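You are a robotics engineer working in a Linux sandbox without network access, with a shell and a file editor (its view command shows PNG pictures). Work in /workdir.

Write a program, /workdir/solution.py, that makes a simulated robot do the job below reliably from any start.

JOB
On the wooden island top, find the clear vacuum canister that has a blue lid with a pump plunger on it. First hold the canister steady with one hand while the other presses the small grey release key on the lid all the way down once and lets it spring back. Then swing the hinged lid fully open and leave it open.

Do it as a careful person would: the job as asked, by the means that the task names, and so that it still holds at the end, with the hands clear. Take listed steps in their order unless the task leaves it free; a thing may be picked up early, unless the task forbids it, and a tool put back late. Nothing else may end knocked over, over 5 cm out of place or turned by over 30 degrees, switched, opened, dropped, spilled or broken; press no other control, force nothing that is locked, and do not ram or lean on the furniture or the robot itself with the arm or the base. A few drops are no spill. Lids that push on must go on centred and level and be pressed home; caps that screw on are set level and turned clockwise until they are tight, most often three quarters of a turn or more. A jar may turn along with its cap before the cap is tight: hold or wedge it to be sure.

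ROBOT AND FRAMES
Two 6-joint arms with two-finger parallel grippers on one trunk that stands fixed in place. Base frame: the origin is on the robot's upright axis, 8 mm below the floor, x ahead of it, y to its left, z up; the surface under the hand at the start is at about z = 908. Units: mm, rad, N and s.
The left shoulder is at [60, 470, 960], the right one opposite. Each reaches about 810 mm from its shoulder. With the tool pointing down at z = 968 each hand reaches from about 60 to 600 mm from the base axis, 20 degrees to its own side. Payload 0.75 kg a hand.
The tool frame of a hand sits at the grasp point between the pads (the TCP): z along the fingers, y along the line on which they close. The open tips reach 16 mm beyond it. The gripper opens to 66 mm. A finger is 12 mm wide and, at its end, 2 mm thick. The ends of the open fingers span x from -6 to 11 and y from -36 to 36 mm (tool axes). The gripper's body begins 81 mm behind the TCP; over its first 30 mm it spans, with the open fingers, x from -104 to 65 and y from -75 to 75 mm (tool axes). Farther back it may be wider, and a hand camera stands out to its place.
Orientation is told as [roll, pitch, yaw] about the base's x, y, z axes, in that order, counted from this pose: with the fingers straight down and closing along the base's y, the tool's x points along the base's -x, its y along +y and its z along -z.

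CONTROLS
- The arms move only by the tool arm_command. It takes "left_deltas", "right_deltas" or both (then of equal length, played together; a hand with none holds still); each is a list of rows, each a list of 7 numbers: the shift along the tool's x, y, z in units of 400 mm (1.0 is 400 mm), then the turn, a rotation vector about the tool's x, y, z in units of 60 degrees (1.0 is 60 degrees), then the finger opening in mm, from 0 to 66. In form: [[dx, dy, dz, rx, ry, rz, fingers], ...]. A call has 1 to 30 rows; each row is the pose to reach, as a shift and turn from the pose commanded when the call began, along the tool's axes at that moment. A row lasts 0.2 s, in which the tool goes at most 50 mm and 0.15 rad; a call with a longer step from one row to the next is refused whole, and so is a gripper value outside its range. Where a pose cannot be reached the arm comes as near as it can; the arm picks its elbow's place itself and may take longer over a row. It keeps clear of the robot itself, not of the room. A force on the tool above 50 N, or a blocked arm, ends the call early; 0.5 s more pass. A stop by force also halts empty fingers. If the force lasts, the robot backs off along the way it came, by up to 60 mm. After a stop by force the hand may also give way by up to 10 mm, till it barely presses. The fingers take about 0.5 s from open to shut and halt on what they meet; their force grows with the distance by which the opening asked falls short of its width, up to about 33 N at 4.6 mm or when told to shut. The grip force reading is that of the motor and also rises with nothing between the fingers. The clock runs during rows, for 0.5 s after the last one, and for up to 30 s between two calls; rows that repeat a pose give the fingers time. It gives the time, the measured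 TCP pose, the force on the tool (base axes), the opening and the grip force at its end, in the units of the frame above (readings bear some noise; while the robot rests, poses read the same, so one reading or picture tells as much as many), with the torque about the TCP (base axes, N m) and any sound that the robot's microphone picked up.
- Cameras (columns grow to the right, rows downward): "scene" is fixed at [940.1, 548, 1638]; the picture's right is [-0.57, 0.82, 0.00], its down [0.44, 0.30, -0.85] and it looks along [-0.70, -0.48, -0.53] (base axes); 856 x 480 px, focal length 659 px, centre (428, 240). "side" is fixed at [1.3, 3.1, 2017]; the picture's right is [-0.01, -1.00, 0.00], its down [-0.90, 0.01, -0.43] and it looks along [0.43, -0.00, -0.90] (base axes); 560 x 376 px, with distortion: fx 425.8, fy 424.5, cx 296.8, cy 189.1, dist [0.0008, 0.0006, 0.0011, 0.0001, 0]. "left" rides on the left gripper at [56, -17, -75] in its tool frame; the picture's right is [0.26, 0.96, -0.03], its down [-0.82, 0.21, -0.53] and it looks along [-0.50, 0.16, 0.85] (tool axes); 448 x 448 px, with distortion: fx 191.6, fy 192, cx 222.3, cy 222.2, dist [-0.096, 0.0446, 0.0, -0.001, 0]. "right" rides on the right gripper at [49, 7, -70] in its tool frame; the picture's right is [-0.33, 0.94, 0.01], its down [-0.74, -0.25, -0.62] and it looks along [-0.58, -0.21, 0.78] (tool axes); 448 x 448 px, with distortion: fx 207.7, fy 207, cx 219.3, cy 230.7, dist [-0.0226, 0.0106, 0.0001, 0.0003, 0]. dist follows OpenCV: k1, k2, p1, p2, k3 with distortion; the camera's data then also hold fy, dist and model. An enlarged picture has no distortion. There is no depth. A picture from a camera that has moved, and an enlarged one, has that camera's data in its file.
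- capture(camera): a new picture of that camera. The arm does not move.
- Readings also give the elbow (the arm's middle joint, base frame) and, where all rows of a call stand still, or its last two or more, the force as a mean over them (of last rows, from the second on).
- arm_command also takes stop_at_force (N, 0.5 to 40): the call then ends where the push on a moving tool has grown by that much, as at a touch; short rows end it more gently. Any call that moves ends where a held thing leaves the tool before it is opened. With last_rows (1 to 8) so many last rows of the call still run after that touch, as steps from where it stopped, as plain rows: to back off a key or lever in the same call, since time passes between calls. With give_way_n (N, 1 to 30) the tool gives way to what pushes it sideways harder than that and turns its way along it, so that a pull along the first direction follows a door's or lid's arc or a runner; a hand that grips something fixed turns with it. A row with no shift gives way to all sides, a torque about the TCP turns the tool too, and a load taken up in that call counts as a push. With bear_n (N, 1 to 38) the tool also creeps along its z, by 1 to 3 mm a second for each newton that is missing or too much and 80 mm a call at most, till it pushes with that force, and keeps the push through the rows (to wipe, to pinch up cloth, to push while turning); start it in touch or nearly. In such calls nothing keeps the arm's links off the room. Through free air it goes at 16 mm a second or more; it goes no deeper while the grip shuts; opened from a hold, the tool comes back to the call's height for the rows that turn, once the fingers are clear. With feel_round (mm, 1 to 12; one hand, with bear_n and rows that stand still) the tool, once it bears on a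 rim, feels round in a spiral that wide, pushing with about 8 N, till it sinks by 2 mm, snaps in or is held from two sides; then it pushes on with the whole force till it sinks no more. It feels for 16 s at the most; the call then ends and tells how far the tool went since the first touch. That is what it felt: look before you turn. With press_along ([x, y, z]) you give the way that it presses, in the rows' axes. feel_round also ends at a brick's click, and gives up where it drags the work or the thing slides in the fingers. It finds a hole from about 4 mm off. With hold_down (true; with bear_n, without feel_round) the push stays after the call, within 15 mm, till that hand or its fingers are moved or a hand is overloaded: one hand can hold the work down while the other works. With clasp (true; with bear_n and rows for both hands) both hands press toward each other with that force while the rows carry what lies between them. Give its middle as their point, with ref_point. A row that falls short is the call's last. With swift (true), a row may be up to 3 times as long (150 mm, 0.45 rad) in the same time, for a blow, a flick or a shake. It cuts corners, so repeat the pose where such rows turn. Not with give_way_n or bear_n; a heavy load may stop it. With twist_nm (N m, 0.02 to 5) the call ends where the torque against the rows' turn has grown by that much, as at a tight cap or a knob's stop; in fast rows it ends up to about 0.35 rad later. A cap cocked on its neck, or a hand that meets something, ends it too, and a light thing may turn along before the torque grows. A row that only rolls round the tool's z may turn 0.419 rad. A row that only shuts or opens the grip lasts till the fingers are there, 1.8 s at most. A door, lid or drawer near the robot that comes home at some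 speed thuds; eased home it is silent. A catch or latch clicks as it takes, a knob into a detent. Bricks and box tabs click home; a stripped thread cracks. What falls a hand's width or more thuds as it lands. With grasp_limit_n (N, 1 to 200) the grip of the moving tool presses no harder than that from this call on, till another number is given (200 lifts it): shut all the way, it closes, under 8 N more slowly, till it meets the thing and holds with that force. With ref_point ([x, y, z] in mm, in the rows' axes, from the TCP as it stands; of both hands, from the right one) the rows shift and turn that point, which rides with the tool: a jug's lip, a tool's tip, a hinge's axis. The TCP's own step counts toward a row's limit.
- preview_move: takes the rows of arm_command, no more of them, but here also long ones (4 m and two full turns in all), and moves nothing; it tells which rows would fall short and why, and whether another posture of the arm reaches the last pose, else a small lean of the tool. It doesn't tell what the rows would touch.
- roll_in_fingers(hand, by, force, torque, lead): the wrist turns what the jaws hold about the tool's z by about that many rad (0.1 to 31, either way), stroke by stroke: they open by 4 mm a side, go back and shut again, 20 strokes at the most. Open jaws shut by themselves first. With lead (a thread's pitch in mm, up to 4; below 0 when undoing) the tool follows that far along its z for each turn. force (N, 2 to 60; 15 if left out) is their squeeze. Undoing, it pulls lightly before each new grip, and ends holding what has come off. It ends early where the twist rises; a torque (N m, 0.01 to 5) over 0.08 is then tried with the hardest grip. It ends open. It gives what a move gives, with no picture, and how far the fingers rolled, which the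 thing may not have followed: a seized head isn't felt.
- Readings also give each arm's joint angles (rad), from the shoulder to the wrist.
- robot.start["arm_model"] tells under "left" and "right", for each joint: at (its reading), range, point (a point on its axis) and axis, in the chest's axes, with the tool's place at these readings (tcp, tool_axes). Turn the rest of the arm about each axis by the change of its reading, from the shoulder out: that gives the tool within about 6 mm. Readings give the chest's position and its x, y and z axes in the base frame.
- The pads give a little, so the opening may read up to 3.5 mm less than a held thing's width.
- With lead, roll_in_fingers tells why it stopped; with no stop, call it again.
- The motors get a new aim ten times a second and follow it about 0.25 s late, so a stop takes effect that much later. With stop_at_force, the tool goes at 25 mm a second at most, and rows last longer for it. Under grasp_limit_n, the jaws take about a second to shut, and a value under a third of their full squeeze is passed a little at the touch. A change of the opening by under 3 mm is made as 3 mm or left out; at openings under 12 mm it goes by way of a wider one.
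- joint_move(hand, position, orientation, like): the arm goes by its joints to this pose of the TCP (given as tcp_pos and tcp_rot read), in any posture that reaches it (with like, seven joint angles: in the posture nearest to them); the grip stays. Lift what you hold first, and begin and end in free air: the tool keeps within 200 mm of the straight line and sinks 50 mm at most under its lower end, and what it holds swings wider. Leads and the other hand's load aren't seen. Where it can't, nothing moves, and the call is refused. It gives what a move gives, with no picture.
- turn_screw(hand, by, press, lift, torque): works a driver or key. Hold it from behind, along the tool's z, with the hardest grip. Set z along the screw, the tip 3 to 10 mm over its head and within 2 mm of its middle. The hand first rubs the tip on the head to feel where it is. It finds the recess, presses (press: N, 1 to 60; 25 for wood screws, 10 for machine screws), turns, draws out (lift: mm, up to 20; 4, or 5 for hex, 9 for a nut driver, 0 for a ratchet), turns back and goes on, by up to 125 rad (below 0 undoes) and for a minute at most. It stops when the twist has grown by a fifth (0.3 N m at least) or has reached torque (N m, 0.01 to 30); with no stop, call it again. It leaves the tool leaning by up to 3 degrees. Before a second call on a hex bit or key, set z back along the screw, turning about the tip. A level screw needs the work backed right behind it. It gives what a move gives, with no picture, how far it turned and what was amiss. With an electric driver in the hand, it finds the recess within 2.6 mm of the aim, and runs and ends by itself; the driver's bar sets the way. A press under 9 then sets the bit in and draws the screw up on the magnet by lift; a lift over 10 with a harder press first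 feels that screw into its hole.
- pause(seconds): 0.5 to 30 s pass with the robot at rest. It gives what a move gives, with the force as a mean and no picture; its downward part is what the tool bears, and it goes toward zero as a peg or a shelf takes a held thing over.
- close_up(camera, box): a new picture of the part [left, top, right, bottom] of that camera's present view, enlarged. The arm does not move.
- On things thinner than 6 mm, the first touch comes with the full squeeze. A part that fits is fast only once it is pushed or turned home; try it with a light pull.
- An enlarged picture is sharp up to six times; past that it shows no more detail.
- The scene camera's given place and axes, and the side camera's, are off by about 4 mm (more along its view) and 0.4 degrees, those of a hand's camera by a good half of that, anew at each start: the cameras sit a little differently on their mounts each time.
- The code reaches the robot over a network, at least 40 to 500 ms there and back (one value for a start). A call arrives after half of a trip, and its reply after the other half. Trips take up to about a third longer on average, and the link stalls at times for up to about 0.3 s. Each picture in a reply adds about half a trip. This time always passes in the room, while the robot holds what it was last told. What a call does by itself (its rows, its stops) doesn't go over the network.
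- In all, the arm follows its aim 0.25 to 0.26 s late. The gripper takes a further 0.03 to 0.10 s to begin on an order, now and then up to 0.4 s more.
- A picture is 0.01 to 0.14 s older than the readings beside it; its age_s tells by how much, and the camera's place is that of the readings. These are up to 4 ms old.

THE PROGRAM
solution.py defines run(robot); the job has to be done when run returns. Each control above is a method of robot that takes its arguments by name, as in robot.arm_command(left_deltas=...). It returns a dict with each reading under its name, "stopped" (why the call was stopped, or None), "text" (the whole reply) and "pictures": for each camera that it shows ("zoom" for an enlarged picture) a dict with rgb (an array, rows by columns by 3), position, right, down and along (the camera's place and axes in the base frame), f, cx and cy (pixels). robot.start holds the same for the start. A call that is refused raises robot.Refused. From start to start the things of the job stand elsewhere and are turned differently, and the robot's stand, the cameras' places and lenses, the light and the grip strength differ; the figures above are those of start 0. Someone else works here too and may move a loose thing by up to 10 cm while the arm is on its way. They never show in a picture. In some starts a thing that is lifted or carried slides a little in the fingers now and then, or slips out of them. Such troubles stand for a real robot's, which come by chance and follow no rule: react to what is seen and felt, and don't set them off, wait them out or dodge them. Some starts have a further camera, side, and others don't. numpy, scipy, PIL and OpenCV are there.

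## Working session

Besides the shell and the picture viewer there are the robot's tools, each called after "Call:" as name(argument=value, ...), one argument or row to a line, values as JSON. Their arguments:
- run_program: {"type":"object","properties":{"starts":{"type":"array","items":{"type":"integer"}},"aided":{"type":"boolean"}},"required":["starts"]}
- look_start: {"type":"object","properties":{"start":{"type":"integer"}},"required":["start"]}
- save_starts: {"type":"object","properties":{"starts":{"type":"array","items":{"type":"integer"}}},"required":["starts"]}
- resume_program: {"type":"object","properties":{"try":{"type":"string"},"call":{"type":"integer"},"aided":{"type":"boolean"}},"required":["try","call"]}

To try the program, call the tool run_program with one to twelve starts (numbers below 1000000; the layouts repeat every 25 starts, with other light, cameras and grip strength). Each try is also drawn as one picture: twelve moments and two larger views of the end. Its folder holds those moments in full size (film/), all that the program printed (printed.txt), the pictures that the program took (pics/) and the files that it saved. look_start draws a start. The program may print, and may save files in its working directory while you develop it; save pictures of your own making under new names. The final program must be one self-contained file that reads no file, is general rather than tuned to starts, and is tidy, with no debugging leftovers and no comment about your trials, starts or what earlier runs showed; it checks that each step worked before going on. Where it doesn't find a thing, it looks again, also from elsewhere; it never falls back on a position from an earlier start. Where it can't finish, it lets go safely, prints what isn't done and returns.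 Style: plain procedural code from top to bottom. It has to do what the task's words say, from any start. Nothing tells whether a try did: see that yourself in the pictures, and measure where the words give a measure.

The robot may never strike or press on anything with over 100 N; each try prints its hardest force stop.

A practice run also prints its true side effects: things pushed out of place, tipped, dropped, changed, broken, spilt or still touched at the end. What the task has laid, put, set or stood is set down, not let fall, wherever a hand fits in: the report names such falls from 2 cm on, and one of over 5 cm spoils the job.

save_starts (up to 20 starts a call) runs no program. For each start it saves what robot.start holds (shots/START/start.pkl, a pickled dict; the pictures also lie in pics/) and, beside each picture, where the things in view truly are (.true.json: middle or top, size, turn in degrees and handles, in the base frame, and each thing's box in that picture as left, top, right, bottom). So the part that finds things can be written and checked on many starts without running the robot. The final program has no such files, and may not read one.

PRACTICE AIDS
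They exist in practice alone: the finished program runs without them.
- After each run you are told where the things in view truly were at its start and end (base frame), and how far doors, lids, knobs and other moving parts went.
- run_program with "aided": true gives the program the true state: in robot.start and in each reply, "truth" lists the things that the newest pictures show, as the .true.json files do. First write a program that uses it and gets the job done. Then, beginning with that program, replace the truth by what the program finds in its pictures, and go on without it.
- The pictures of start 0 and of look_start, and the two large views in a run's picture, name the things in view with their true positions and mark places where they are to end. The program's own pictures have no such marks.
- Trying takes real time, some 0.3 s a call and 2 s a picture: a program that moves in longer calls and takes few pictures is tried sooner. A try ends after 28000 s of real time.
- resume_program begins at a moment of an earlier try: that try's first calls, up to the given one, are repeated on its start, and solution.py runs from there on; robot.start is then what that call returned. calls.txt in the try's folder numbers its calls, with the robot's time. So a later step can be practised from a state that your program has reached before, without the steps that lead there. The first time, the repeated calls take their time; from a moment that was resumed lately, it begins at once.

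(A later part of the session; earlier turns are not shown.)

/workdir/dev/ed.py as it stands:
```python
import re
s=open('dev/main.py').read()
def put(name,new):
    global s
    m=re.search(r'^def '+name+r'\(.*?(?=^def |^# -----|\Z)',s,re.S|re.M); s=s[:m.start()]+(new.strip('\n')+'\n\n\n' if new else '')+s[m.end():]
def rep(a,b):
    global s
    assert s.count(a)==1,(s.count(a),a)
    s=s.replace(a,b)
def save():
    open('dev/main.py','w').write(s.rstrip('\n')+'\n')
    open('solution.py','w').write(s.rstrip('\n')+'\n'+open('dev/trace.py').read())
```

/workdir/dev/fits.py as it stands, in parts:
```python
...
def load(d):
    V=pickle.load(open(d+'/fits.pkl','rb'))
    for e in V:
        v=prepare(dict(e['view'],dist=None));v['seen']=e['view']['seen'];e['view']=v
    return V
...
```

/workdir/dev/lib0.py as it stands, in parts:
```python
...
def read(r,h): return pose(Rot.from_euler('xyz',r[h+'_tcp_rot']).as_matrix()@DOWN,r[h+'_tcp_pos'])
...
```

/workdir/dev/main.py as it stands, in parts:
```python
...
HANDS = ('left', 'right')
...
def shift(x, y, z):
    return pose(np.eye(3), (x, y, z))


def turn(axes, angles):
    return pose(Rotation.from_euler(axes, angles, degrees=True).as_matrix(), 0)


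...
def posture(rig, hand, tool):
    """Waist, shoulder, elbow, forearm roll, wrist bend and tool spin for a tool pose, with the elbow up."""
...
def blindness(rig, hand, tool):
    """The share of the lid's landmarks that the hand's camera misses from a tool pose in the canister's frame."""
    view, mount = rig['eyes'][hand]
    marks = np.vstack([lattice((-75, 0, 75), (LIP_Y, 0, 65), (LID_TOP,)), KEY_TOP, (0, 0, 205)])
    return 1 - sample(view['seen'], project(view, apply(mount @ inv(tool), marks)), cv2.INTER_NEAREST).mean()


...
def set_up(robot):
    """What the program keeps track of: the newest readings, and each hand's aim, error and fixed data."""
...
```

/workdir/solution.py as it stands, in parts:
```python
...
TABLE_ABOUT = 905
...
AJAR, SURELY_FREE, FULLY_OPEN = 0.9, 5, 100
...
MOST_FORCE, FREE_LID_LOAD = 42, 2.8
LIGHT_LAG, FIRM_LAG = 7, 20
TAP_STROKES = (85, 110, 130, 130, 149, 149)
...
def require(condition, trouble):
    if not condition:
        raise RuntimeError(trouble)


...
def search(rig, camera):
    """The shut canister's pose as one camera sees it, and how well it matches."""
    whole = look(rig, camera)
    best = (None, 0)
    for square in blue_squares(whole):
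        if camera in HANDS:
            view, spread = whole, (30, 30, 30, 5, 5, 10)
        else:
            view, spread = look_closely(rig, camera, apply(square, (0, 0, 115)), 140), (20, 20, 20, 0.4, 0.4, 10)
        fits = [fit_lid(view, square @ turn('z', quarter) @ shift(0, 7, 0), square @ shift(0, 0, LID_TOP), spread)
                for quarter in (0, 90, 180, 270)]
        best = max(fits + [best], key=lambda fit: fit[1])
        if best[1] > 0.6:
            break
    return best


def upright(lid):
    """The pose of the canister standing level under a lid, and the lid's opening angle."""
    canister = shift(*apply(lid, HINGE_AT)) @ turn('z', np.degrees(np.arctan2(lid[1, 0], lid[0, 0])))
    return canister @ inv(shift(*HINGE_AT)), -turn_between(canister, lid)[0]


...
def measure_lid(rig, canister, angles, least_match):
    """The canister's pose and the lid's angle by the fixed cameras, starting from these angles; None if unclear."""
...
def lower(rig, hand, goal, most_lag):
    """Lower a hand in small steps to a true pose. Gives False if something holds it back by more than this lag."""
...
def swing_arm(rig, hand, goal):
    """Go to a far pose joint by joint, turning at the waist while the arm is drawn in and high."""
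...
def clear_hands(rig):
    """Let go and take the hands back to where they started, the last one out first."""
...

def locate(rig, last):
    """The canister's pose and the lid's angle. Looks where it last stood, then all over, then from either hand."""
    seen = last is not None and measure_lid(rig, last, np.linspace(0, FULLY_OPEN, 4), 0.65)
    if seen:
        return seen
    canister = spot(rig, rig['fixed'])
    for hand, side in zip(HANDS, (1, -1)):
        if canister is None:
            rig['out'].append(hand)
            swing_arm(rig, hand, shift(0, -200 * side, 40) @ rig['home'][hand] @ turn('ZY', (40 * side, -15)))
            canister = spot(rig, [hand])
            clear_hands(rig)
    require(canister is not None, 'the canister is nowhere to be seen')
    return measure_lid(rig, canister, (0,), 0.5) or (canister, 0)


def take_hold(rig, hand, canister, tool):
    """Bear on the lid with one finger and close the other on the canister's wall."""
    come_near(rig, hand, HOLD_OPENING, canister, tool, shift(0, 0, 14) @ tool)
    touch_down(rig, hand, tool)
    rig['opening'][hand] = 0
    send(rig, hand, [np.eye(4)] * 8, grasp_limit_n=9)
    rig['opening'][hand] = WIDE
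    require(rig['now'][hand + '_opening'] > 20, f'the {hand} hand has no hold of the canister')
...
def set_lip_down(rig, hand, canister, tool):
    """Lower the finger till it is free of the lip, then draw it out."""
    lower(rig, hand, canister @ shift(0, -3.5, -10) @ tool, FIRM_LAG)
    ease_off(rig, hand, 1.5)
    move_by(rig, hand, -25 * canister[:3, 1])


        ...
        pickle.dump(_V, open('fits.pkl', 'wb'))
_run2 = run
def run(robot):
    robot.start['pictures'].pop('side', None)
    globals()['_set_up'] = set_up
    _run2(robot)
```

```bash
cd /workdir && cat dev/t9.py | head -40; cat dev/trace.py; cat dev/pre.py; ls shots | head -50 | tr '\n' ' '
```

```text
import json,pickle,types,time,sys
from multiprocessing import Pool
exec(open('dev/main.py').read())
np.set_printoptions(suppress=True,linewidth=200)
def gap(tool):
    b=apply(tool,HAND_BODY);p=np.column_stack([norm(b[:,:2],axis=1),b[:,2]])
    return round(min(box_distance(p,(-r,l),(r,h)).min() for r,l,h in (BARREL,ROD,KNOB))),round(box_distance(b,(-75,-79,0),(75,65,92)).min()),round(b[:,2].min())
def one(i):
    global follow
    s=pickle.load(open(f'shots/{i%25}/start.pkl','rb'));rig=set_up(types.SimpleNamespace(start=s))
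    c=[t for t in json.load(open(f'shots/{i%25}/pics/000_scene.true.json'))['things'] if t['name']=='vacuum canister'][0]
    C=shift(*(np.array(c['centre'])-[0,0,40]))@turn('z',c['yaw'])
    if i>=25:
        r=np.random.default_rng(i);C=shift(*r.normal(0,25,2),0)@C@turn('z',r.normal(0,10))
    t0=time.time();cost,ho,H,pr,P=plan_release(rig,C);dt=time.time()-t0
    e=Rotation.from_matrix(P[:3,:3]).as_euler('ZYZ',True)-[0,90,0]
    got=[];follow=lambda rig,hand,w,st: got.append(w)
    swing_arm(rig,pr,stand_off(C@P));g=min(gap(inv(C)@t)[0] for t in subdivide(got[-1],15))
    g2=min(gap(t)[0] for t in subdivide([stand_off(P),shift(0,0,18)@P,P],8))
    hh=norm(np.vstack([apply(P,HAND_BODY),apply(stand_off(P),HAND_BODY)])[:,None]-apply(H,HAND_BODY),axis=2).min()
    return cost,f"{i} {C[:2,3].round()} {cost:.1f} {pr[0]} {e.round()} gap {gap(P)} path {g} {g2} hands {hh:.0f} elbow {posture(rig,pr,C@P)[2]:.0f} {posture(rig,pr,C@stand_off(P))[2]:.0f} blind {blindness(rig,pr,stand_off(P)):.2f} {blindness(rig,pr,shift(0,0,18)@P):.2f} {dt:.0f}s"
if __name__=='__main__':
    R=Pool(4).map(one,range(int(sys.argv[1])))
    for i,(c,l) in enumerate(R):
        if i<25 or c>5: print(l)


# ---- development tracing
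import pickle, sys
np.set_printoptions(suppress=True, linewidth=250)
_L = []; _V = []; _S = {}
def _log(*a): _L.append(' '.join(map(str, a)))
_send = send
def send(rig, hand, steps, **o):
    try: return _send(rig, hand, steps, **o)
    finally:
        r = rig['now']; t = {x['name']: x for x in r.get('truth') or []}; c = t.get('vacuum canister', {})
        f = sys._getframe(1); names = []
        while f and f.f_code.co_name != 'run': names.append(f.f_code.co_name); f = f.f_back
        tips = ''
        if t: _S['true'] = ('true', t.get('vacuum canister lid', {}).get('now'), c.get('centre'), c.get('yaw'), c.get('tilt'))
        if 'can' in _S:
            w = r[hand + '_opening'] / 2
            P = apply(inv(_S['can']) @ actual(rig, hand), [[TIP_X, w, 16], [TIP_X, -w, 16]]); P = P[np.argsort(P[:, 2])]
            tips = ' '.join(str(np.round(p, 1)) for p in (P if w > 2 else P[:1]))
        ex = {k: r[k] for k in r if not any(s in k for s in ('tcp_', 'ft_force', 'mean force', 'gripper_force', 'torque', 'opening', 'joint', 'elbow', 'chest', 'clock', 'text', 'truth', 'pictures')) and r[k]}
        _log(r['clock'], hand[0], '<'.join(n[:6] for n in [n for n in names if n not in ('follow', 'move_by', 'g')][:2]), len(steps), tips, 'F', np.round(r[hand + '_ft_force']).astype(int), 'op', r[hand + '_opening'], r[hand + '_gripper_force'],
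             *(['key', t.get('vacuum release key', {}).get('now'), 'lid', t.get('vacuum canister lid', {}).get('now'), c.get('centre'), c.get('yaw'), c.get('tilt'), 'PLUNGER' * (t.get('vacuum pump plunger', {}).get('now', 0) > 0.3)] if t else []), ex or '')
_fit = fit_lid
def fit_lid(view, guess, centre, spread):
    out = _fit(view, guess, centre, spread)
    if _V and _V[-1]['id'] is view:
        if out[1] > _V[-1]['score']: _V[-1].update(lid=out[0], score=out[1], guess=guess, centre=centre)
    else:
        if _V: _V[-1]['id'] = None
        _V.append(dict(id=view, view={k: v for k, v in view.items() if k not in ('tint', 'hue')}, lid=out[0], score=out[1], guess=guess, centre=centre, spread=spread, line=len(_L)))
    return out
_sight = sight
def sight(rig, hand, lid, *a):
    try: return _sight(rig, hand, lid, *a)
    finally:
        E = rig['error'][hand]
        _log('  sight', hand, len(_V) - 1, round(_V[-1]['score'], 2), 'E', np.round(reading(rig, hand)[:3, :3] @ E[:3, 3], 1), np.round(turn_between(np.eye(4), E), 1))
def _wrap(name):
    f = globals()[name]
    def g(*a, **k):
        out = f(*a, **k)
        show = lambda o: (np.round(o[:3, 3], 1), round(float(np.degrees(np.arctan2(o[1, 0], o[0, 0]))), 1)) if getattr(o, 'shape', 0) == (4, 4) else round(float(o), 2) if isinstance(o, float) else o
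        _log('##', name, [show(o) for o in out] if isinstance(out, tuple) else show(out), [round(float(v['score']), 2) for v in _V[-2:]], _S.get('true', ''))
        if name.startswith('plan'): _S['can'] = a[1]
        return out
    globals()[name] = g
for _n in ('spot', 'plan_release', 'plan_tap', 'plan_lift', 'measure_lid', 'weigh_lip'): _wrap(_n)
_run = run
def run(robot):
    if 'scene' not in robot.start['pictures'] or 'left' not in robot.start['pictures']:
        for c in ('scene', 'side', 'left', 'right'): robot.start['pictures'].update(robot.capture(camera=c)['pictures'])
    robot.start.setdefault('arm_model', {'left': {'point': [0, [60, 470, 0]]}, 'right': {'point': [0, [60, -470, 0]]}})
    try: _run(robot)
    finally:
        open('trace.txt', 'w').write('\n'.join(_L) + '\n')
        if _V: _V[-1]['id'] = None
        pickle.dump(_V, open('fits.pkl', 'wb'))


def resume(robot):
    np.set_printoptions(suppress=True, precision=1, linewidth=200)
    for c in ('scene', 'side', 'left', 'right'): robot.start['pictures'].update(robot.capture(camera=c)['pictures'])
    robot.start.setdefault('arm_model', {'left': {'point': [0, [60, 470, 0]]}, 'right': {'point': [0, [60, -470, 0]]}})
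    return set_up(robot)
def truth(rig): return {x['name']: x for x in rig['now'].get('truth') or []}
0 1 10 11 12 13 14 15 16 17 18 19 2 20 21 22 23 24 25 26 27 28 29 3 30 31 32 33 34 35 36 37 38 39 4 5 6 7 8 9 
```

```bash
cd /workdir && cat > dev/tlook.py <<'E'
import json,pickle,types
exec(open('dev/main.py').read())
np.set_printoptions(suppress=True,linewidth=200,precision=1)
Cs=[];rigs=[]
for i in range(25):
    s=pickle.load(open(f'shots/{i}/start.pkl','rb'));rigs.append(set_up(types.SimpleNamespace(start=s)))
    c=[t for t in json.load(open(f'shots/{i}/pics/000_scene.true.json'))['things'] if t['name']=='vacuum canister'][0]
    Cs.append(shift(*(np.array(c['centre'])-[0,0,40]))@turn('z',c['yaw']))
P=np.array([C[:3,3] for C in Cs]);print(P.min(0),P.max(0))
R=[]
for dx,dy,dz,yaw,tilt,spin in product((0,40,80,120),(-160,-240),(40,100),(30,45,60),(15,30,45,60,80),(0,)):
    b=[];post=[]
    for hand,side in zip(HANDS,(1,-1)):
        T=shift(dx,dy*side,dz)@rigs[0]['home'][hand]@turn('ZYZ',(yaw*side,-tilt,spin))
        b.append([blindness(r,hand,inv(C)@T) for r,C in zip(rigs,Cs)]);post.append(posture(rigs[0],hand,T))
    R.append((np.mean(b),np.max(np.min(b,0)),(dx,dy,dz,yaw,tilt),post[0]))
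for r in sorted(R,key=lambda r:r[0])[:15]:print(r)
print([r for r in R if r[2]==(0,-240,40,45,15)])
E
python3 dev/tlook.py
```

```text
[ 396. -106.  890.] [530. 207. 910.]
(np.float64(0.0018181818181818188), np.float64(0.0), (0, -160, 40, 60, 60), array([ -3.4, 116.8, 104.4, -50.8,  69.3,  60.5]))
(np.float64(0.007272727272727275), np.float64(0.09090909090909094), (0, -160, 100, 45, 45), array([-22.6, 110.1,  79.7, -16.2,  78.4,  19.4]))
(np.float64(0.010909090909090913), np.float64(0.0), (0, -240, 100, 45, 45), array([-44.5, 102.6,  74.6,  -0.7,  73.1,   0.4]))
(np.float64(0.010909090909090913), np.float64(0.09090909090909094), (0, -240, 100, 60, 45), array([-34.3, 101.1,  73.6, -18.7,  76.5,  23.1]))
(np.float64(0.01272727272727273), np.float64(0.0), (80, -160, 100, 60, 45), array([ -8.3,  92.8,  66.5, -34. ,  85.8,  44.6]))
(np.float64(0.014545454545454549), np.float64(0.09090909090909094), (40, -160, 100, 45, 45), array([-18. , 103.9,  75.6, -19.4,  77.6,  24. ]))
(np.float64(0.016363636363636365), np.float64(0.09090909090909094), (40, -160, 40, 60, 60), array([ -2.7, 109.3,  99.9, -52. ,  67.9,  63.6]))
(np.float64(0.018181818181818184), np.float64(0.09090909090909094), (0, -160, 40, 45, 60), array([-17.1, 122.6, 107.1, -30.7,  53.1,  34.2]))
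(np.float64(0.018181818181818188), np.float64(0.09090909090909094), (40, -160, 100, 60, 45), array([ -9.8,  99.9,  72.6, -33.2,  85.8,  43. ]))
(np.float64(0.021818181818181827), np.float64(0.0), (0, -160, 100, 60, 45), array([-12.1, 106.6,  77.6, -31.9,  86.2,  40.3]))
(np.float64(0.023636363636363636), np.float64(0.09090909090909094), (40, -240, 100, 60, 45), array([-28.9,  95.1,  68.6, -22.2,  77.2,  28.1]))
(np.float64(0.027272727272727275), np.float64(0.09090909090909094), (0, -160, 40, 30, 45), array([-36.5, 115.8,  95.5,   4.7,  65.8,  -6.7]))
(np.float64(0.027272727272727275), np.float64(0.09090909090909094), (0, -240, 40, 60, 60), array([-29.9, 112.4, 101.9, -34.8,  50. ,  40. ]))
(np.float64(0.030909090909090907), np.float64(0.18181818181818177), (0, -160, 100, 30, 45), array([-36.5, 111. ,  80.2,   4.4,  76.3,  -5.9]))
(np.float64(0.030909090909090907), np.float64(0.09090909090909094), (120, -160, 100, 60, 45), array([ -7.2,  85.4,  58.8, -34.5,  86.5,  45.4]))
[(np.float64(0.6763636363636363), np.float64(0.7272727272727273), (0, -240, 40, 45, 15), array([-44.6,  87.1,  62.5,  -0.5,  99.8,   0.3]))]
```

```bash
cd /workdir && cat > /tmp/e.py <<'E'
exec(open('dev/ed.py').read())
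put('spot','''
def spot(rig, cameras, least_match):
    """The shut canister's pose on the work top from whichever of these cameras sees it best, or None."""
    lid, match = max((search(rig, camera) for camera in cameras), key=lambda fit: fit[1])
    return upright(lid)[0] if match > least_match and abs(lid[2, 3] - TABLE_ABOUT) < 45 else None
''')
put('locate','''
def locate(rig, last):
    """The canister's pose and the lid's angle. Looks where it last stood, then all over, then from either hand.

    An open lid shows poorly in its own shade, so a weak match in the old place counts if no shut lid is found.
    """
    angles = np.linspace(0, FULLY_OPEN, 4)
    seen = last is not None and measure_lid(rig, last, angles, 0.65)
    if seen:
        return seen
    canister = spot(rig, rig['fixed'], 0.6)
    seen = canister is None and last is not None and measure_lid(rig, last, angles, 0.4)
    if seen:
        return seen
    for hand, side in zip(HANDS, (1, -1)):
        if canister is None:
            rig['out'].append(hand)
            swing_arm(rig, hand, shift(0, -240 * side, 100) @ rig['home'][hand] @ turn('ZY', (45 * side, -45)))
            canister = spot(rig, [hand], 0.72)
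            clear_hands(rig)
    require(canister is not None, 'the canister is nowhere to be seen')
    return measure_lid(rig, canister, (0,), 0.5) or (canister, 0)
''')
rep("LIGHT_LAG, FIRM_LAG = 7, 20","LIGHT_LAG, FIRM_LAG, LADEN_LAG = 7, 20, 36")
rep("lower(rig, hand, canister @ shift(0, -3.5, -10) @ tool, FIRM_LAG)","lower(rig, hand, canister @ shift(0, -3.5, -10) @ tool, LADEN_LAG)")
save()
open('solution.py','a').write('''
def _run(robot):
    rig = set_up(robot)
    c = [t for t in robot.start['truth'] if t['name']=='vacuum canister'][0]; print(c['centre'], c['yaw'])
    for hand, side in zip(HANDS, (1, -1)):
        rig['out'].append(hand)
        swing_arm(rig, hand, shift(0, -240 * side, 100) @ rig['home'][hand] @ turn('ZY', (45 * side, -45)))
        lid, m = search(rig, hand)
        print(hand, m, lid is not None and (upright(lid)[0][:3,3].round(), np.degrees(np.arctan2(lid[1,0], lid[0,0])).round()))
        clear_hands(rig)
''')
E
python3 /tmp/e.py; grep -h "## spot" runs/03[0-7]_*/trace.txt | sed 's/.*spot//' | cut -c1-70 | head -50
```

```text
 (array([521.4, 201.9, 912.3]), 13.0) [0.69, 0.91] 
 (array([463.3, -53.9, 910.2]), 170.5) [0.8, 0.96] 
 (array([527. , 200.4, 912.8]), 12.7) [0.87, 0.94] 
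 (array([445. , -50.3, 922.3]), 21.1) [0.88, 0.91] 
 (array([517. ,  33.4, 927.1]), -158.5) [0.79, 0.96] 
 (array([524.2, 204.1, 906.8]), 13.1) [0.85, 0.93] 
 None [0.19, 0.29] ('true', 2.6, [530.0, 175.0, 961.0], 65.0, 89)
 None [0.29, 0.34] ('true', 2.6, [530.0, 175.0, 961.0], 65.0, 89)
 None [0.34, 0.46] ('true', 2.6, [530.0, 175.0, 961.0], 65.0, 89)
 None [0.19, 0.22] ('true', 2.6, [530.0, 175.0, 961.0], 65.0, 89)
 None [0.22, 0.36] ('true', 2.6, [530.0, 175.0, 961.0], 65.0, 89)
 None [0.36, 0.48] ('true', 2.6, [530.0, 175.0, 961.0], 65.0, 89)
 None [0.18, 0.25] ('true', 2.6, [530.0, 175.0, 961.0], 65.0, 89)
 None [0.25, 0.32] ('true', 2.6, [530.0, 175.0, 961.0], 65.0, 89)
 None [0.32, 0.44] ('true', 2.6, [530.0, 175.0, 961.0], 65.0, 89)
 None [0.18, 0.24] ('true', 2.6, [530.0, 175.0, 961.0], 65.0, 89)
 None [0.24, 0.33] ('true', 2.6, [530.0, 175.0, 961.0], 65.0, 89)
 None [0.33, 0.46] ('true', 2.6, [530.0, 175.0, 961.0], 65.0, 89)
 None [0.19, 0.25] ('true', 2.6, [530.0, 175.0, 961.0], 65.0, 89)
 None [0.25, 0.34] ('true', 2.6, [530.0, 175.0, 961.0], 65.0, 89)
 None [0.34, 0.45] ('true', 2.6, [530.0, 175.0, 961.0], 65.0, 89)
 None [0.21, 0.22] ('true', 2.6, [530.0, 175.0, 961.0], 65.0, 89)
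 None [0.22, 0.3] ('true', 2.6, [530.0, 175.0, 961.0], 65.0, 89)
 None [0.3, 0.46] ('true', 2.6, [530.0, 175.0, 961.0], 65.0, 89)
 (array([469.8, -64.7, 918.5]), 24.5) [0.83, 0.93] 
 (array([478.6, -61.7, 906.8]), 179.7) [0.88, 0.88] 
 (array([431.7, -52.3, 918.7]), -168.6) [0.88, 0.94] 
 (array([521.4, 201.9, 912.3]), 13.0) [0.69, 0.91] 
 (array([527. , 200.4, 912.9]), 12.7) [0.87, 0.94] 
 (array([524.2, 204.1, 906.8]), 13.1) [0.85, 0.93] 
 (array([473.3,  46.8, 918.2]), -157.0) [0.83] 
 None [0.13, 0.19] ('true', 99.8, [481.0, 45.0, 948.0], -156.0, 0)
 None [0.19, 0.43] ('true', 99.8, [481.0, 45.0, 948.0], -156.0, 0)
 None [0.43, 0.5] ('true', 99.8, [481.0, 45.0, 948.0], -156.0, 0)
 None [0.14, 0.21] ('true', 99.8, [481.0, 45.0, 948.0], -156.0, 0)
 None [0.21, 0.39] ('true', 99.8, [481.0, 45.0, 948.0], -156.0, 0)
 None [0.39, 0.54] ('true', 99.8, [481.0, 45.0, 948.0], -156.0, 0)
 None [0.13, 0.22] ('true', 99.8, [481.0, 45.0, 948.0], -156.0, 0)
 None [0.22, 0.41] ('true', 99.8, [481.0, 45.0, 948.0], -156.0, 0)
 None [0.41, 0.59] ('true', 99.8, [481.0, 45.0, 948.0], -156.0, 0)
 None [0.13, 0.19] ('true', 99.8, [481.0, 45.0, 948.0], -156.0, 0)
 None [0.19, 0.41] ('true', 99.8, [481.0, 45.0, 948.0], -156.0, 0)
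 None [0.41, 0.52] ('true', 99.8, [481.0, 45.0, 948.0], -156.0, 0)
 None [0.13, 0.18] ('true', 99.8, [481.0, 45.0, 948.0], -156.0, 0)
 None [0.18, 0.4] ('true', 99.8, [481.0, 45.0, 948.0], -156.0, 0)
 (array([865.7, 370.3, 954.4]), -66.0) [0.4, 0.61] ('true', 99.8, [481
 None [0.19, 0.19] ('true', 99.8, [481.0, 45.0, 948.0], -156.0, 0)
 None [0.19, 0.4] ('true', 99.8, [481.0, 45.0, 948.0], -156.0, 0)
 (array([863.2, 357.7, 955.3]), -63.8) [0.4, 0.69] ('true', 99.8, [481
 (array([452.6, -45.9, 916.7]), -168.4) [0.84] 
```

Call:
run_program(
  starts=[50,69,57,18],
  aided=true,
)

```text
start 50: the program ran to its end; ended at 22 s after 8 calls; force stops 0; side effects: vacuum box lid was not taken as far as it goes; picture: runs/038_start50/film.png
truly, at the start (base frame, mm): vacuum canister middle [474.0, 55.0, 948.0], turned -157.0 degrees; vacuum release key middle [412.0, 73.0, 1003.0], slid to -0.0 (shut 0.0, open 3.0); vacuum canister lid middle [471.0, 61.0, 996.0], turned to -0.0 degrees (shut 0.0, open 100.0); kitchen scale tare button middle [543.0, -463.0, 927.0], slid to -0.0 (shut 0.0, open 2.0); green shaker lid middle [596.0, -209.0, 1099.0], turned -92.0 degrees; kitchen scale middle [631.0, -410.0, 917.0], turned -92.0 degrees; orange half middle [568.0, -694.0, 926.0], turned -92.0 degrees; island right drawer middle [455.0, -420.0, 765.0], slid to 0.0 (shut 0.0, open 300.0); green shaker bottle middle [596.0, -209.0, 990.0], turned -92.0 degrees; juice glass middle [676.0, -577.0, 951.0], turned -92.0 degrees
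truly, at the end (base frame, mm): vacuum canister middle [474.0, 55.0, 948.0], turned -157.0 degrees; vacuum release key middle [412.0, 73.0, 1003.0], slid to -0.0 (shut 0.0, open 3.0); vacuum canister lid middle [471.0, 61.0, 996.0], turned to -0.0 degrees (shut 0.0, open 100.0); kitchen scale tare button middle [543.0, -463.0, 927.0], slid to -0.0 (shut 0.0, open 2.0); green shaker lid middle [596.0, -209.0, 1099.0], turned -92.0 degrees; kitchen scale middle [631.0, -410.0, 917.0], turned -92.0 degrees; orange half middle [568.0, -694.0, 926.0], turned -92.0 degrees; island right drawer middle [455.0, -420.0, 765.0], slid to 0.0 (shut 0.0, open 300.0); green shaker bottle middle [596.0, -209.0, 990.0], turned -92.0 degrees; juice glass middle [676.0, -577.0, 951.0], turned -92.0 degrees
truly, parts that move: vacuum release key slides from 0 (shut) to 3 (open) mm: -0 at the start, -0 to -0 on the way, -0 at the end; vacuum canister lid turns from 0 (shut) to 100 (open) degrees: -0 at the start, -0 to -0 on the way, -0 at the end; kitchen scale tare button slides from 0 (shut) to 2 (open) mm: -0 at the start, -0 to -0 on the way, -0 at the end; island right drawer slides from 0 (shut) to 300 (open) mm: 0 at the start, 0 to 0 on the way, 0 at the end; vacuum pump plunger slides from 0 (shut) to 40 (open) mm: -0 at the start, -0 to -0 on the way, -0 at the end
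[474.0, 55.0, 948.0] -157.0
left 0.9418282548476454 (array([482.,  59., 915.]), np.float64(-160.0))
right 0.9337016574585635 (array([481.,  33., 890.]), np.float64(-159.0))

start 69: the program ran to its end; ended at 21 s after 8 calls; force stops 0; side effects: vacuum box lid was not taken as far as it goes; picture: runs/038_start69/film.png
truly, at the start (base frame, mm): vacuum canister middle [530.0, 14.0, 933.0], turned -138.0 degrees; vacuum release key middle [466.0, 10.0, 988.0], slid to -0.0 (shut 0.0, open 3.0); vacuum canister lid middle [526.0, 18.0, 981.0], turned to -0.0 degrees (shut 0.0, open 100.0); whey protein pouch middle [652.0, 387.0, 996.0], turned -142.0 degrees
truly, at the end (base frame, mm): vacuum canister middle [530.0, 14.0, 933.0], turned -138.0 degrees; vacuum release key middle [466.0, 10.0, 988.0], slid to -0.0 (shut 0.0, open 3.0); vacuum canister lid middle [526.0, 18.0, 981.0], turned to -0.0 degrees (shut 0.0, open 100.0); whey protein pouch middle [652.0, 387.0, 996.0], turned -142.0 degrees
truly, parts that move: vacuum release key slides from 0 (shut) to 3 (open) mm: -0 at the start, -0 to -0 on the way, -0 at the end; vacuum canister lid turns from 0 (shut) to 100 (open) degrees: -0 at the start, -0 to -0 on the way, -0 at the end; vacuum pump plunger slides from 0 (shut) to 40 (open) mm: -0 at the start, -0 to -0 on the way, -0 at the end
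[530.0, 14.0, 933.0] -138.0
left 0.9886363636363636 (array([529.,   2., 910.]), np.float64(-137.0))
right 0.9189944134078212 (array([526.,   8., 889.]), np.float64(-140.0))

start 57: the program ran to its end; ended at 21 s after 8 calls; force stops 0; side effects: vacuum box lid was not taken as far as it goes; picture: runs/038_start57/film.png
truly, at the start (base frame, mm): vacuum canister middle [470.0, -106.0, 935.0], turned 154.0 degrees; vacuum release key middle [443.0, -48.0, 990.0], slid to -0.0 (shut 0.0, open 3.0); vacuum canister lid middle [472.0, -101.0, 983.0], turned to -0.0 degrees (shut 0.0, open 100.0); green shaker lid middle [580.0, -508.0, 1086.0], turned -96.0 degrees; green shaker bottle middle [580.0, -508.0, 977.0], turned -96.0 degrees; powder scoop middle [594.0, -370.0, 902.0], turned -91.0 degrees; vacuum pump plunger middle [470.0, -106.0, 1082.0], slid to -0.0 (shut 0.0, open 40.0); kitchen scale tare button middle [507.0, -756.0, 914.0], slid to -0.0 (shut 0.0, open 2.0); protein tub lid middle [708.0, -537.0, 1010.0], turned -96.0 degrees
truly, at the end (base frame, mm): vacuum canister middle [470.0, -106.0, 935.0], turned 154.0 degrees; vacuum release key middle [443.0, -48.0, 990.0], slid to -0.0 (shut 0.0, open 3.0); vacuum canister lid middle [472.0, -101.0, 983.0], turned to -0.0 degrees (shut 0.0, open 100.0); green shaker lid middle [580.0, -508.0, 1086.0], turned -96.0 degrees; green shaker bottle middle [580.0, -508.0, 977.0], turned -96.0 degrees; powder scoop middle [594.0, -370.0, 902.0], turned -91.0 degrees; vacuum pump plunger middle [470.0, -106.0, 1082.0], slid to -0.0 (shut 0.0, open 40.0); kitchen scale tare button middle [507.0, -756.0, 914.0], slid to -0.0 (shut 0.0, open 2.0); protein tub lid middle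 [708.0, -537.0, 1010.0], turned -96.0 degrees
truly, parts that move: vacuum release key slides from 0 (shut) to 3 (open) mm: -0 at the start, -0 to -0 on the way, -0 at the end; vacuum canister lid turns from 0 (shut) to 100 (open) degrees: -0 at the start, -0 to -0 on the way, -0 at the end; vacuum pump plunger slides from 0 (shut) to 40 (open) mm: -0 at the start, -0 to -0 on the way, -0 at the end; kitchen scale tare button slides from 0 (shut) to 2 (open) mm: -0 at the start, -0 to -0 on the way, -0 at the end
[470.0, -106.0, 935.0] 154.0
left 0.980327868852459 (array([ 438., -114.,  899.]), np.float64(154.0))
right 0.9868073878627969 (array([ 492., -116.,  905.]), np.float64(153.0))

start 18: the program ran to its end; ended at 20 s after 8 calls; force stops 0; side effects: vacuum box lid was not taken as far as it goes; picture: runs/038_start18/film.png
truly, at the start (base frame, mm): vacuum canister middle [529.0, 207.0, 935.0], turned 13.0 degrees; vacuum release key middle [586.0, 179.0, 990.0], slid to -0.0 (shut 0.0, open 3.0); vacuum canister lid middle [530.0, 201.0, 983.0], turned to -0.0 degrees (shut 0.0, open 100.0); vacuum pump plunger middle [529.0, 207.0, 1082.0], slid to -0.0 (shut 0.0, open 40.0)
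truly, at the end (base frame, mm): vacuum canister middle [529.0, 207.0, 935.0], turned 13.0 degrees; vacuum release key middle [586.0, 179.0, 990.0], slid to -0.0 (shut 0.0, open 3.0); vacuum canister lid middle [530.0, 201.0, 983.0], turned to -0.0 degrees (shut 0.0, open 100.0); vacuum pump plunger middle [529.0, 207.0, 1082.0], slid to -0.0 (shut 0.0, open 40.0)
truly, parts that move: vacuum release key slides from 0 (shut) to 3 (open) mm: -0 at the start, -0 to -0 on the way, -0 at the end; vacuum canister lid turns from 0 (shut) to 100 (open) degrees: -0 at the start, -0 to -0 on the way, -0 at the end; vacuum pump plunger slides from 0 (shut) to 40 (open) mm: -0 at the start, -0 to -0 on the way, -0 at the end
[529.0, 207.0, 935.0] 13.0
left 0.627906976744186 (array([ 153., -426.,  921.]), np.float64(-92.0))
right 0.9719298245614035 (array([535., 188., 899.]), np.float64(7.0))
```

```bash
cd /workdir && cat > /tmp/e.py <<'E'
exec(open('dev/ed.py').read())
rep("if best[1] > 0.6:","if best[1] > 0.75:")
rep("spot(rig, [hand], 0.72)","spot(rig, [hand], 0.75)")
save()
open('solution.py','a').write('''
_run2 = run
def run(robot): robot.start['pictures'].pop('side', None); _run2(robot)
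''')
E
python3 /tmp/e.py
```

```text
(no output)
```

Call:
run_program(
  starts=[50,69,57],
  aided=true,
)

```text
start 50: the program ran to its end; ended at 506 s after 404 calls; force stops 1, the hardest at 50 N; side effects: none; picture: runs/039_start50/film.png
truly, at the start (base frame, mm): vacuum canister middle [474.0, 55.0, 948.0], turned -157.0 degrees; vacuum release key middle [412.0, 73.0, 1003.0], slid to -0.0 (shut 0.0, open 3.0); vacuum canister lid middle [471.0, 61.0, 996.0], turned to -0.0 degrees (shut 0.0, open 100.0); kitchen scale tare button middle [543.0, -463.0, 927.0], slid to -0.0 (shut 0.0, open 2.0); green shaker lid middle [596.0, -209.0, 1099.0], turned -92.0 degrees; kitchen scale middle [631.0, -410.0, 917.0], turned -92.0 degrees; orange half middle [568.0, -694.0, 926.0], turned -92.0 degrees; island right drawer middle [455.0, -420.0, 765.0], slid to 0.0 (shut 0.0, open 300.0); green shaker bottle middle [596.0, -209.0, 990.0], turned -92.0 degrees; juice glass middle [676.0, -577.0, 951.0], turned -92.0 degrees
truly, at the end (base frame, mm): vacuum canister middle [493.0, 43.0, 948.0], turned -156.0 degrees; vacuum release key middle [486.0, -64.0, 1098.0], slid to -0.0 (shut 0.0, open 3.0); vacuum canister lid middle [526.0, -32.0, 1066.0], turned to 100.0 degrees (shut 0.0, open 100.0); kitchen scale tare button middle [543.0, -463.0, 927.0], slid to -0.0 (shut 0.0, open 2.0); green shaker lid middle [596.0, -209.0, 1099.0], turned -92.0 degrees; kitchen scale middle [631.0, -410.0, 917.0], turned -92.0 degrees; orange half middle [568.0, -694.0, 926.0], turned -92.0 degrees; island right drawer middle [455.0, -420.0, 765.0], slid to 0.0 (shut 0.0, open 300.0); green shaker bottle middle [596.0, -209.0, 990.0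], turned -92.0 degrees; juice glass middle [676.0, -577.0, 951.0], turned -92.0 degrees
truly, parts that move: vacuum release key slides from 0 (shut) to 3 (open) mm: -0 at the start, -0 to 3 on the way, -0 at the end; vacuum canister lid turns from 0 (shut) to 100 (open) degrees: -0 at the start, -0 to 100 on the way, 100 at the end; kitchen scale tare button slides from 0 (shut) to 2 (open) mm: -0 at the start, -0 to -0 on the way, -0 at the end; island right drawer slides from 0 (shut) to 300 (open) mm: 0 at the start, 0 to 0 on the way, 0 at the end; vacuum pump plunger slides from 0 (shut) to 40 (open) mm: -0 at the start, -0 to -0 on the way, -0 at the end; island left drawer slides from 0 (shut) to 300 (open) mm: 0 at the start, 0 to 0 on the way, 0 at the end
The lid is still in its catch, so its lip gets a tap.
The lid is still in its catch, so its lip gets a tap.
The lid is still in its catch, so its lip gets a tap.
The lid is still in its catch, so its lip gets a tap.
The lid is still in its catch, so its lip gets a tap.
This step did not work: stopped in row 1 (left hand): the force on the tool passed its limit at 50 N (the readings are from after the stop); the commanded pose is now the measured one
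The lid is still in its catch, so its lip gets a tap.
The lid is still in its catch, so its lip gets a tap.
Done: the key was pressed and the lid stands open by 100 degrees.

start 69: the program ran to its end; ended at 202 s after 175 calls; force stops 0; side effects: none; picture: runs/039_start69/film.png
truly, at the start (base frame, mm): vacuum canister middle [530.0, 14.0, 933.0], turned -138.0 degrees; vacuum release key middle [466.0, 10.0, 988.0], slid to -0.0 (shut 0.0, open 3.0); vacuum canister lid middle [526.0, 18.0, 981.0], turned to -0.0 degrees (shut 0.0, open 100.0); whey protein pouch middle [652.0, 387.0, 996.0], turned -142.0 degrees
truly, at the end (base frame, mm): vacuum canister middle [529.0, 16.0, 933.0], turned -139.0 degrees; vacuum release key middle [553.0, -88.0, 1083.0], slid to -0.0 (shut 0.0, open 3.0); vacuum canister lid middle [582.0, -45.0, 1051.0], turned to 99.9 degrees (shut 0.0, open 100.0); whey protein pouch middle [652.0, 387.0, 996.0], turned -142.0 degrees
truly, parts that move: vacuum release key slides from 0 (shut) to 3 (open) mm: -0 at the start, -0 to 3 on the way, -0 at the end; vacuum canister lid turns from 0 (shut) to 100 (open) degrees: -0 at the start, -0 to 100 on the way, 99.9 at the end; vacuum pump plunger slides from 0 (shut) to 40 (open) mm: -0 at the start, -0 to -0 on the way, -0 at the end; island left drawer slides from 0 (shut) to 300 (open) mm: 0 at the start, 0 to 0 on the way, 0 at the end
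The lid is still in its catch, so its lip gets a tap.
Done: the key was pressed and the lid stands open by 100 degrees.

start 57: the program ran to its end; ended at 219 s after 197 calls; force stops 0; side effects: none; picture: runs/039_start57/film.png
truly, at the start (base frame, mm): vacuum canister middle [470.0, -106.0, 935.0], turned 154.0 degrees; vacuum release key middle [443.0, -48.0, 990.0], slid to -0.0 (shut 0.0, open 3.0); vacuum canister lid middle [472.0, -101.0, 983.0], turned to -0.0 degrees (shut 0.0, open 100.0); green shaker lid middle [580.0, -508.0, 1086.0], turned -96.0 degrees; green shaker bottle middle [580.0, -508.0, 977.0], turned -96.0 degrees; powder scoop middle [594.0, -370.0, 902.0], turned -91.0 degrees; vacuum pump plunger middle [470.0, -106.0, 1082.0], slid to -0.0 (shut 0.0, open 40.0); kitchen scale tare button middle [507.0, -756.0, 914.0], slid to -0.0 (shut 0.0, open 2.0); protein tub lid middle [708.0, -537.0, 1010.0], turned -96.0 degrees
truly, at the end (base frame, mm): vacuum canister middle [469.0, -110.0, 935.0], turned 155.0 degrees; vacuum release key middle [384.0, -174.0, 1085.0], slid to -0.0 (shut 0.0, open 3.0); vacuum canister lid middle [434.0, -184.0, 1052.0], turned to 100.0 degrees (shut 0.0, open 100.0); vacuum pump plunger middle [393.0, -271.0, 1029.0], slid to -0.0 (shut 0.0, open 40.0); green shaker lid middle [580.0, -508.0, 1086.0], turned -96.0 degrees; green shaker bottle middle [580.0, -508.0, 977.0], turned -96.0 degrees; powder scoop middle [594.0, -370.0, 902.0], turned -91.0 degrees; kitchen scale tare button middle [507.0, -756.0, 914.0], slid to -0.0 (shut 0.0, open 2.0); protein tub lid middle [708.0, -537.0, 1010.0], turned -96.0 degrees
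truly, parts that move: vacuum release key slides from 0 (shut) to 3 (open) mm: -0 at the start, -0 to 3 on the way, -0 at the end; vacuum canister lid turns from 0 (shut) to 100 (open) degrees: -0 at the start, -0 to 100 on the way, 100 at the end; vacuum pump plunger slides from 0 (shut) to 40 (open) mm: -0 at the start, -0 to -0 on the way, -0 at the end; kitchen scale tare button slides from 0 (shut) to 2 (open) mm: -0 at the start, -0 to -0 on the way, -0 at the end; island left drawer slides from 0 (shut) to 300 (open) mm: 0 at the start, 0 to 0 on the way, 0 at the end
The lid is still in its catch, so its lip gets a tap.
Done: the key was pressed and the lid stands open by 100 degrees.
```

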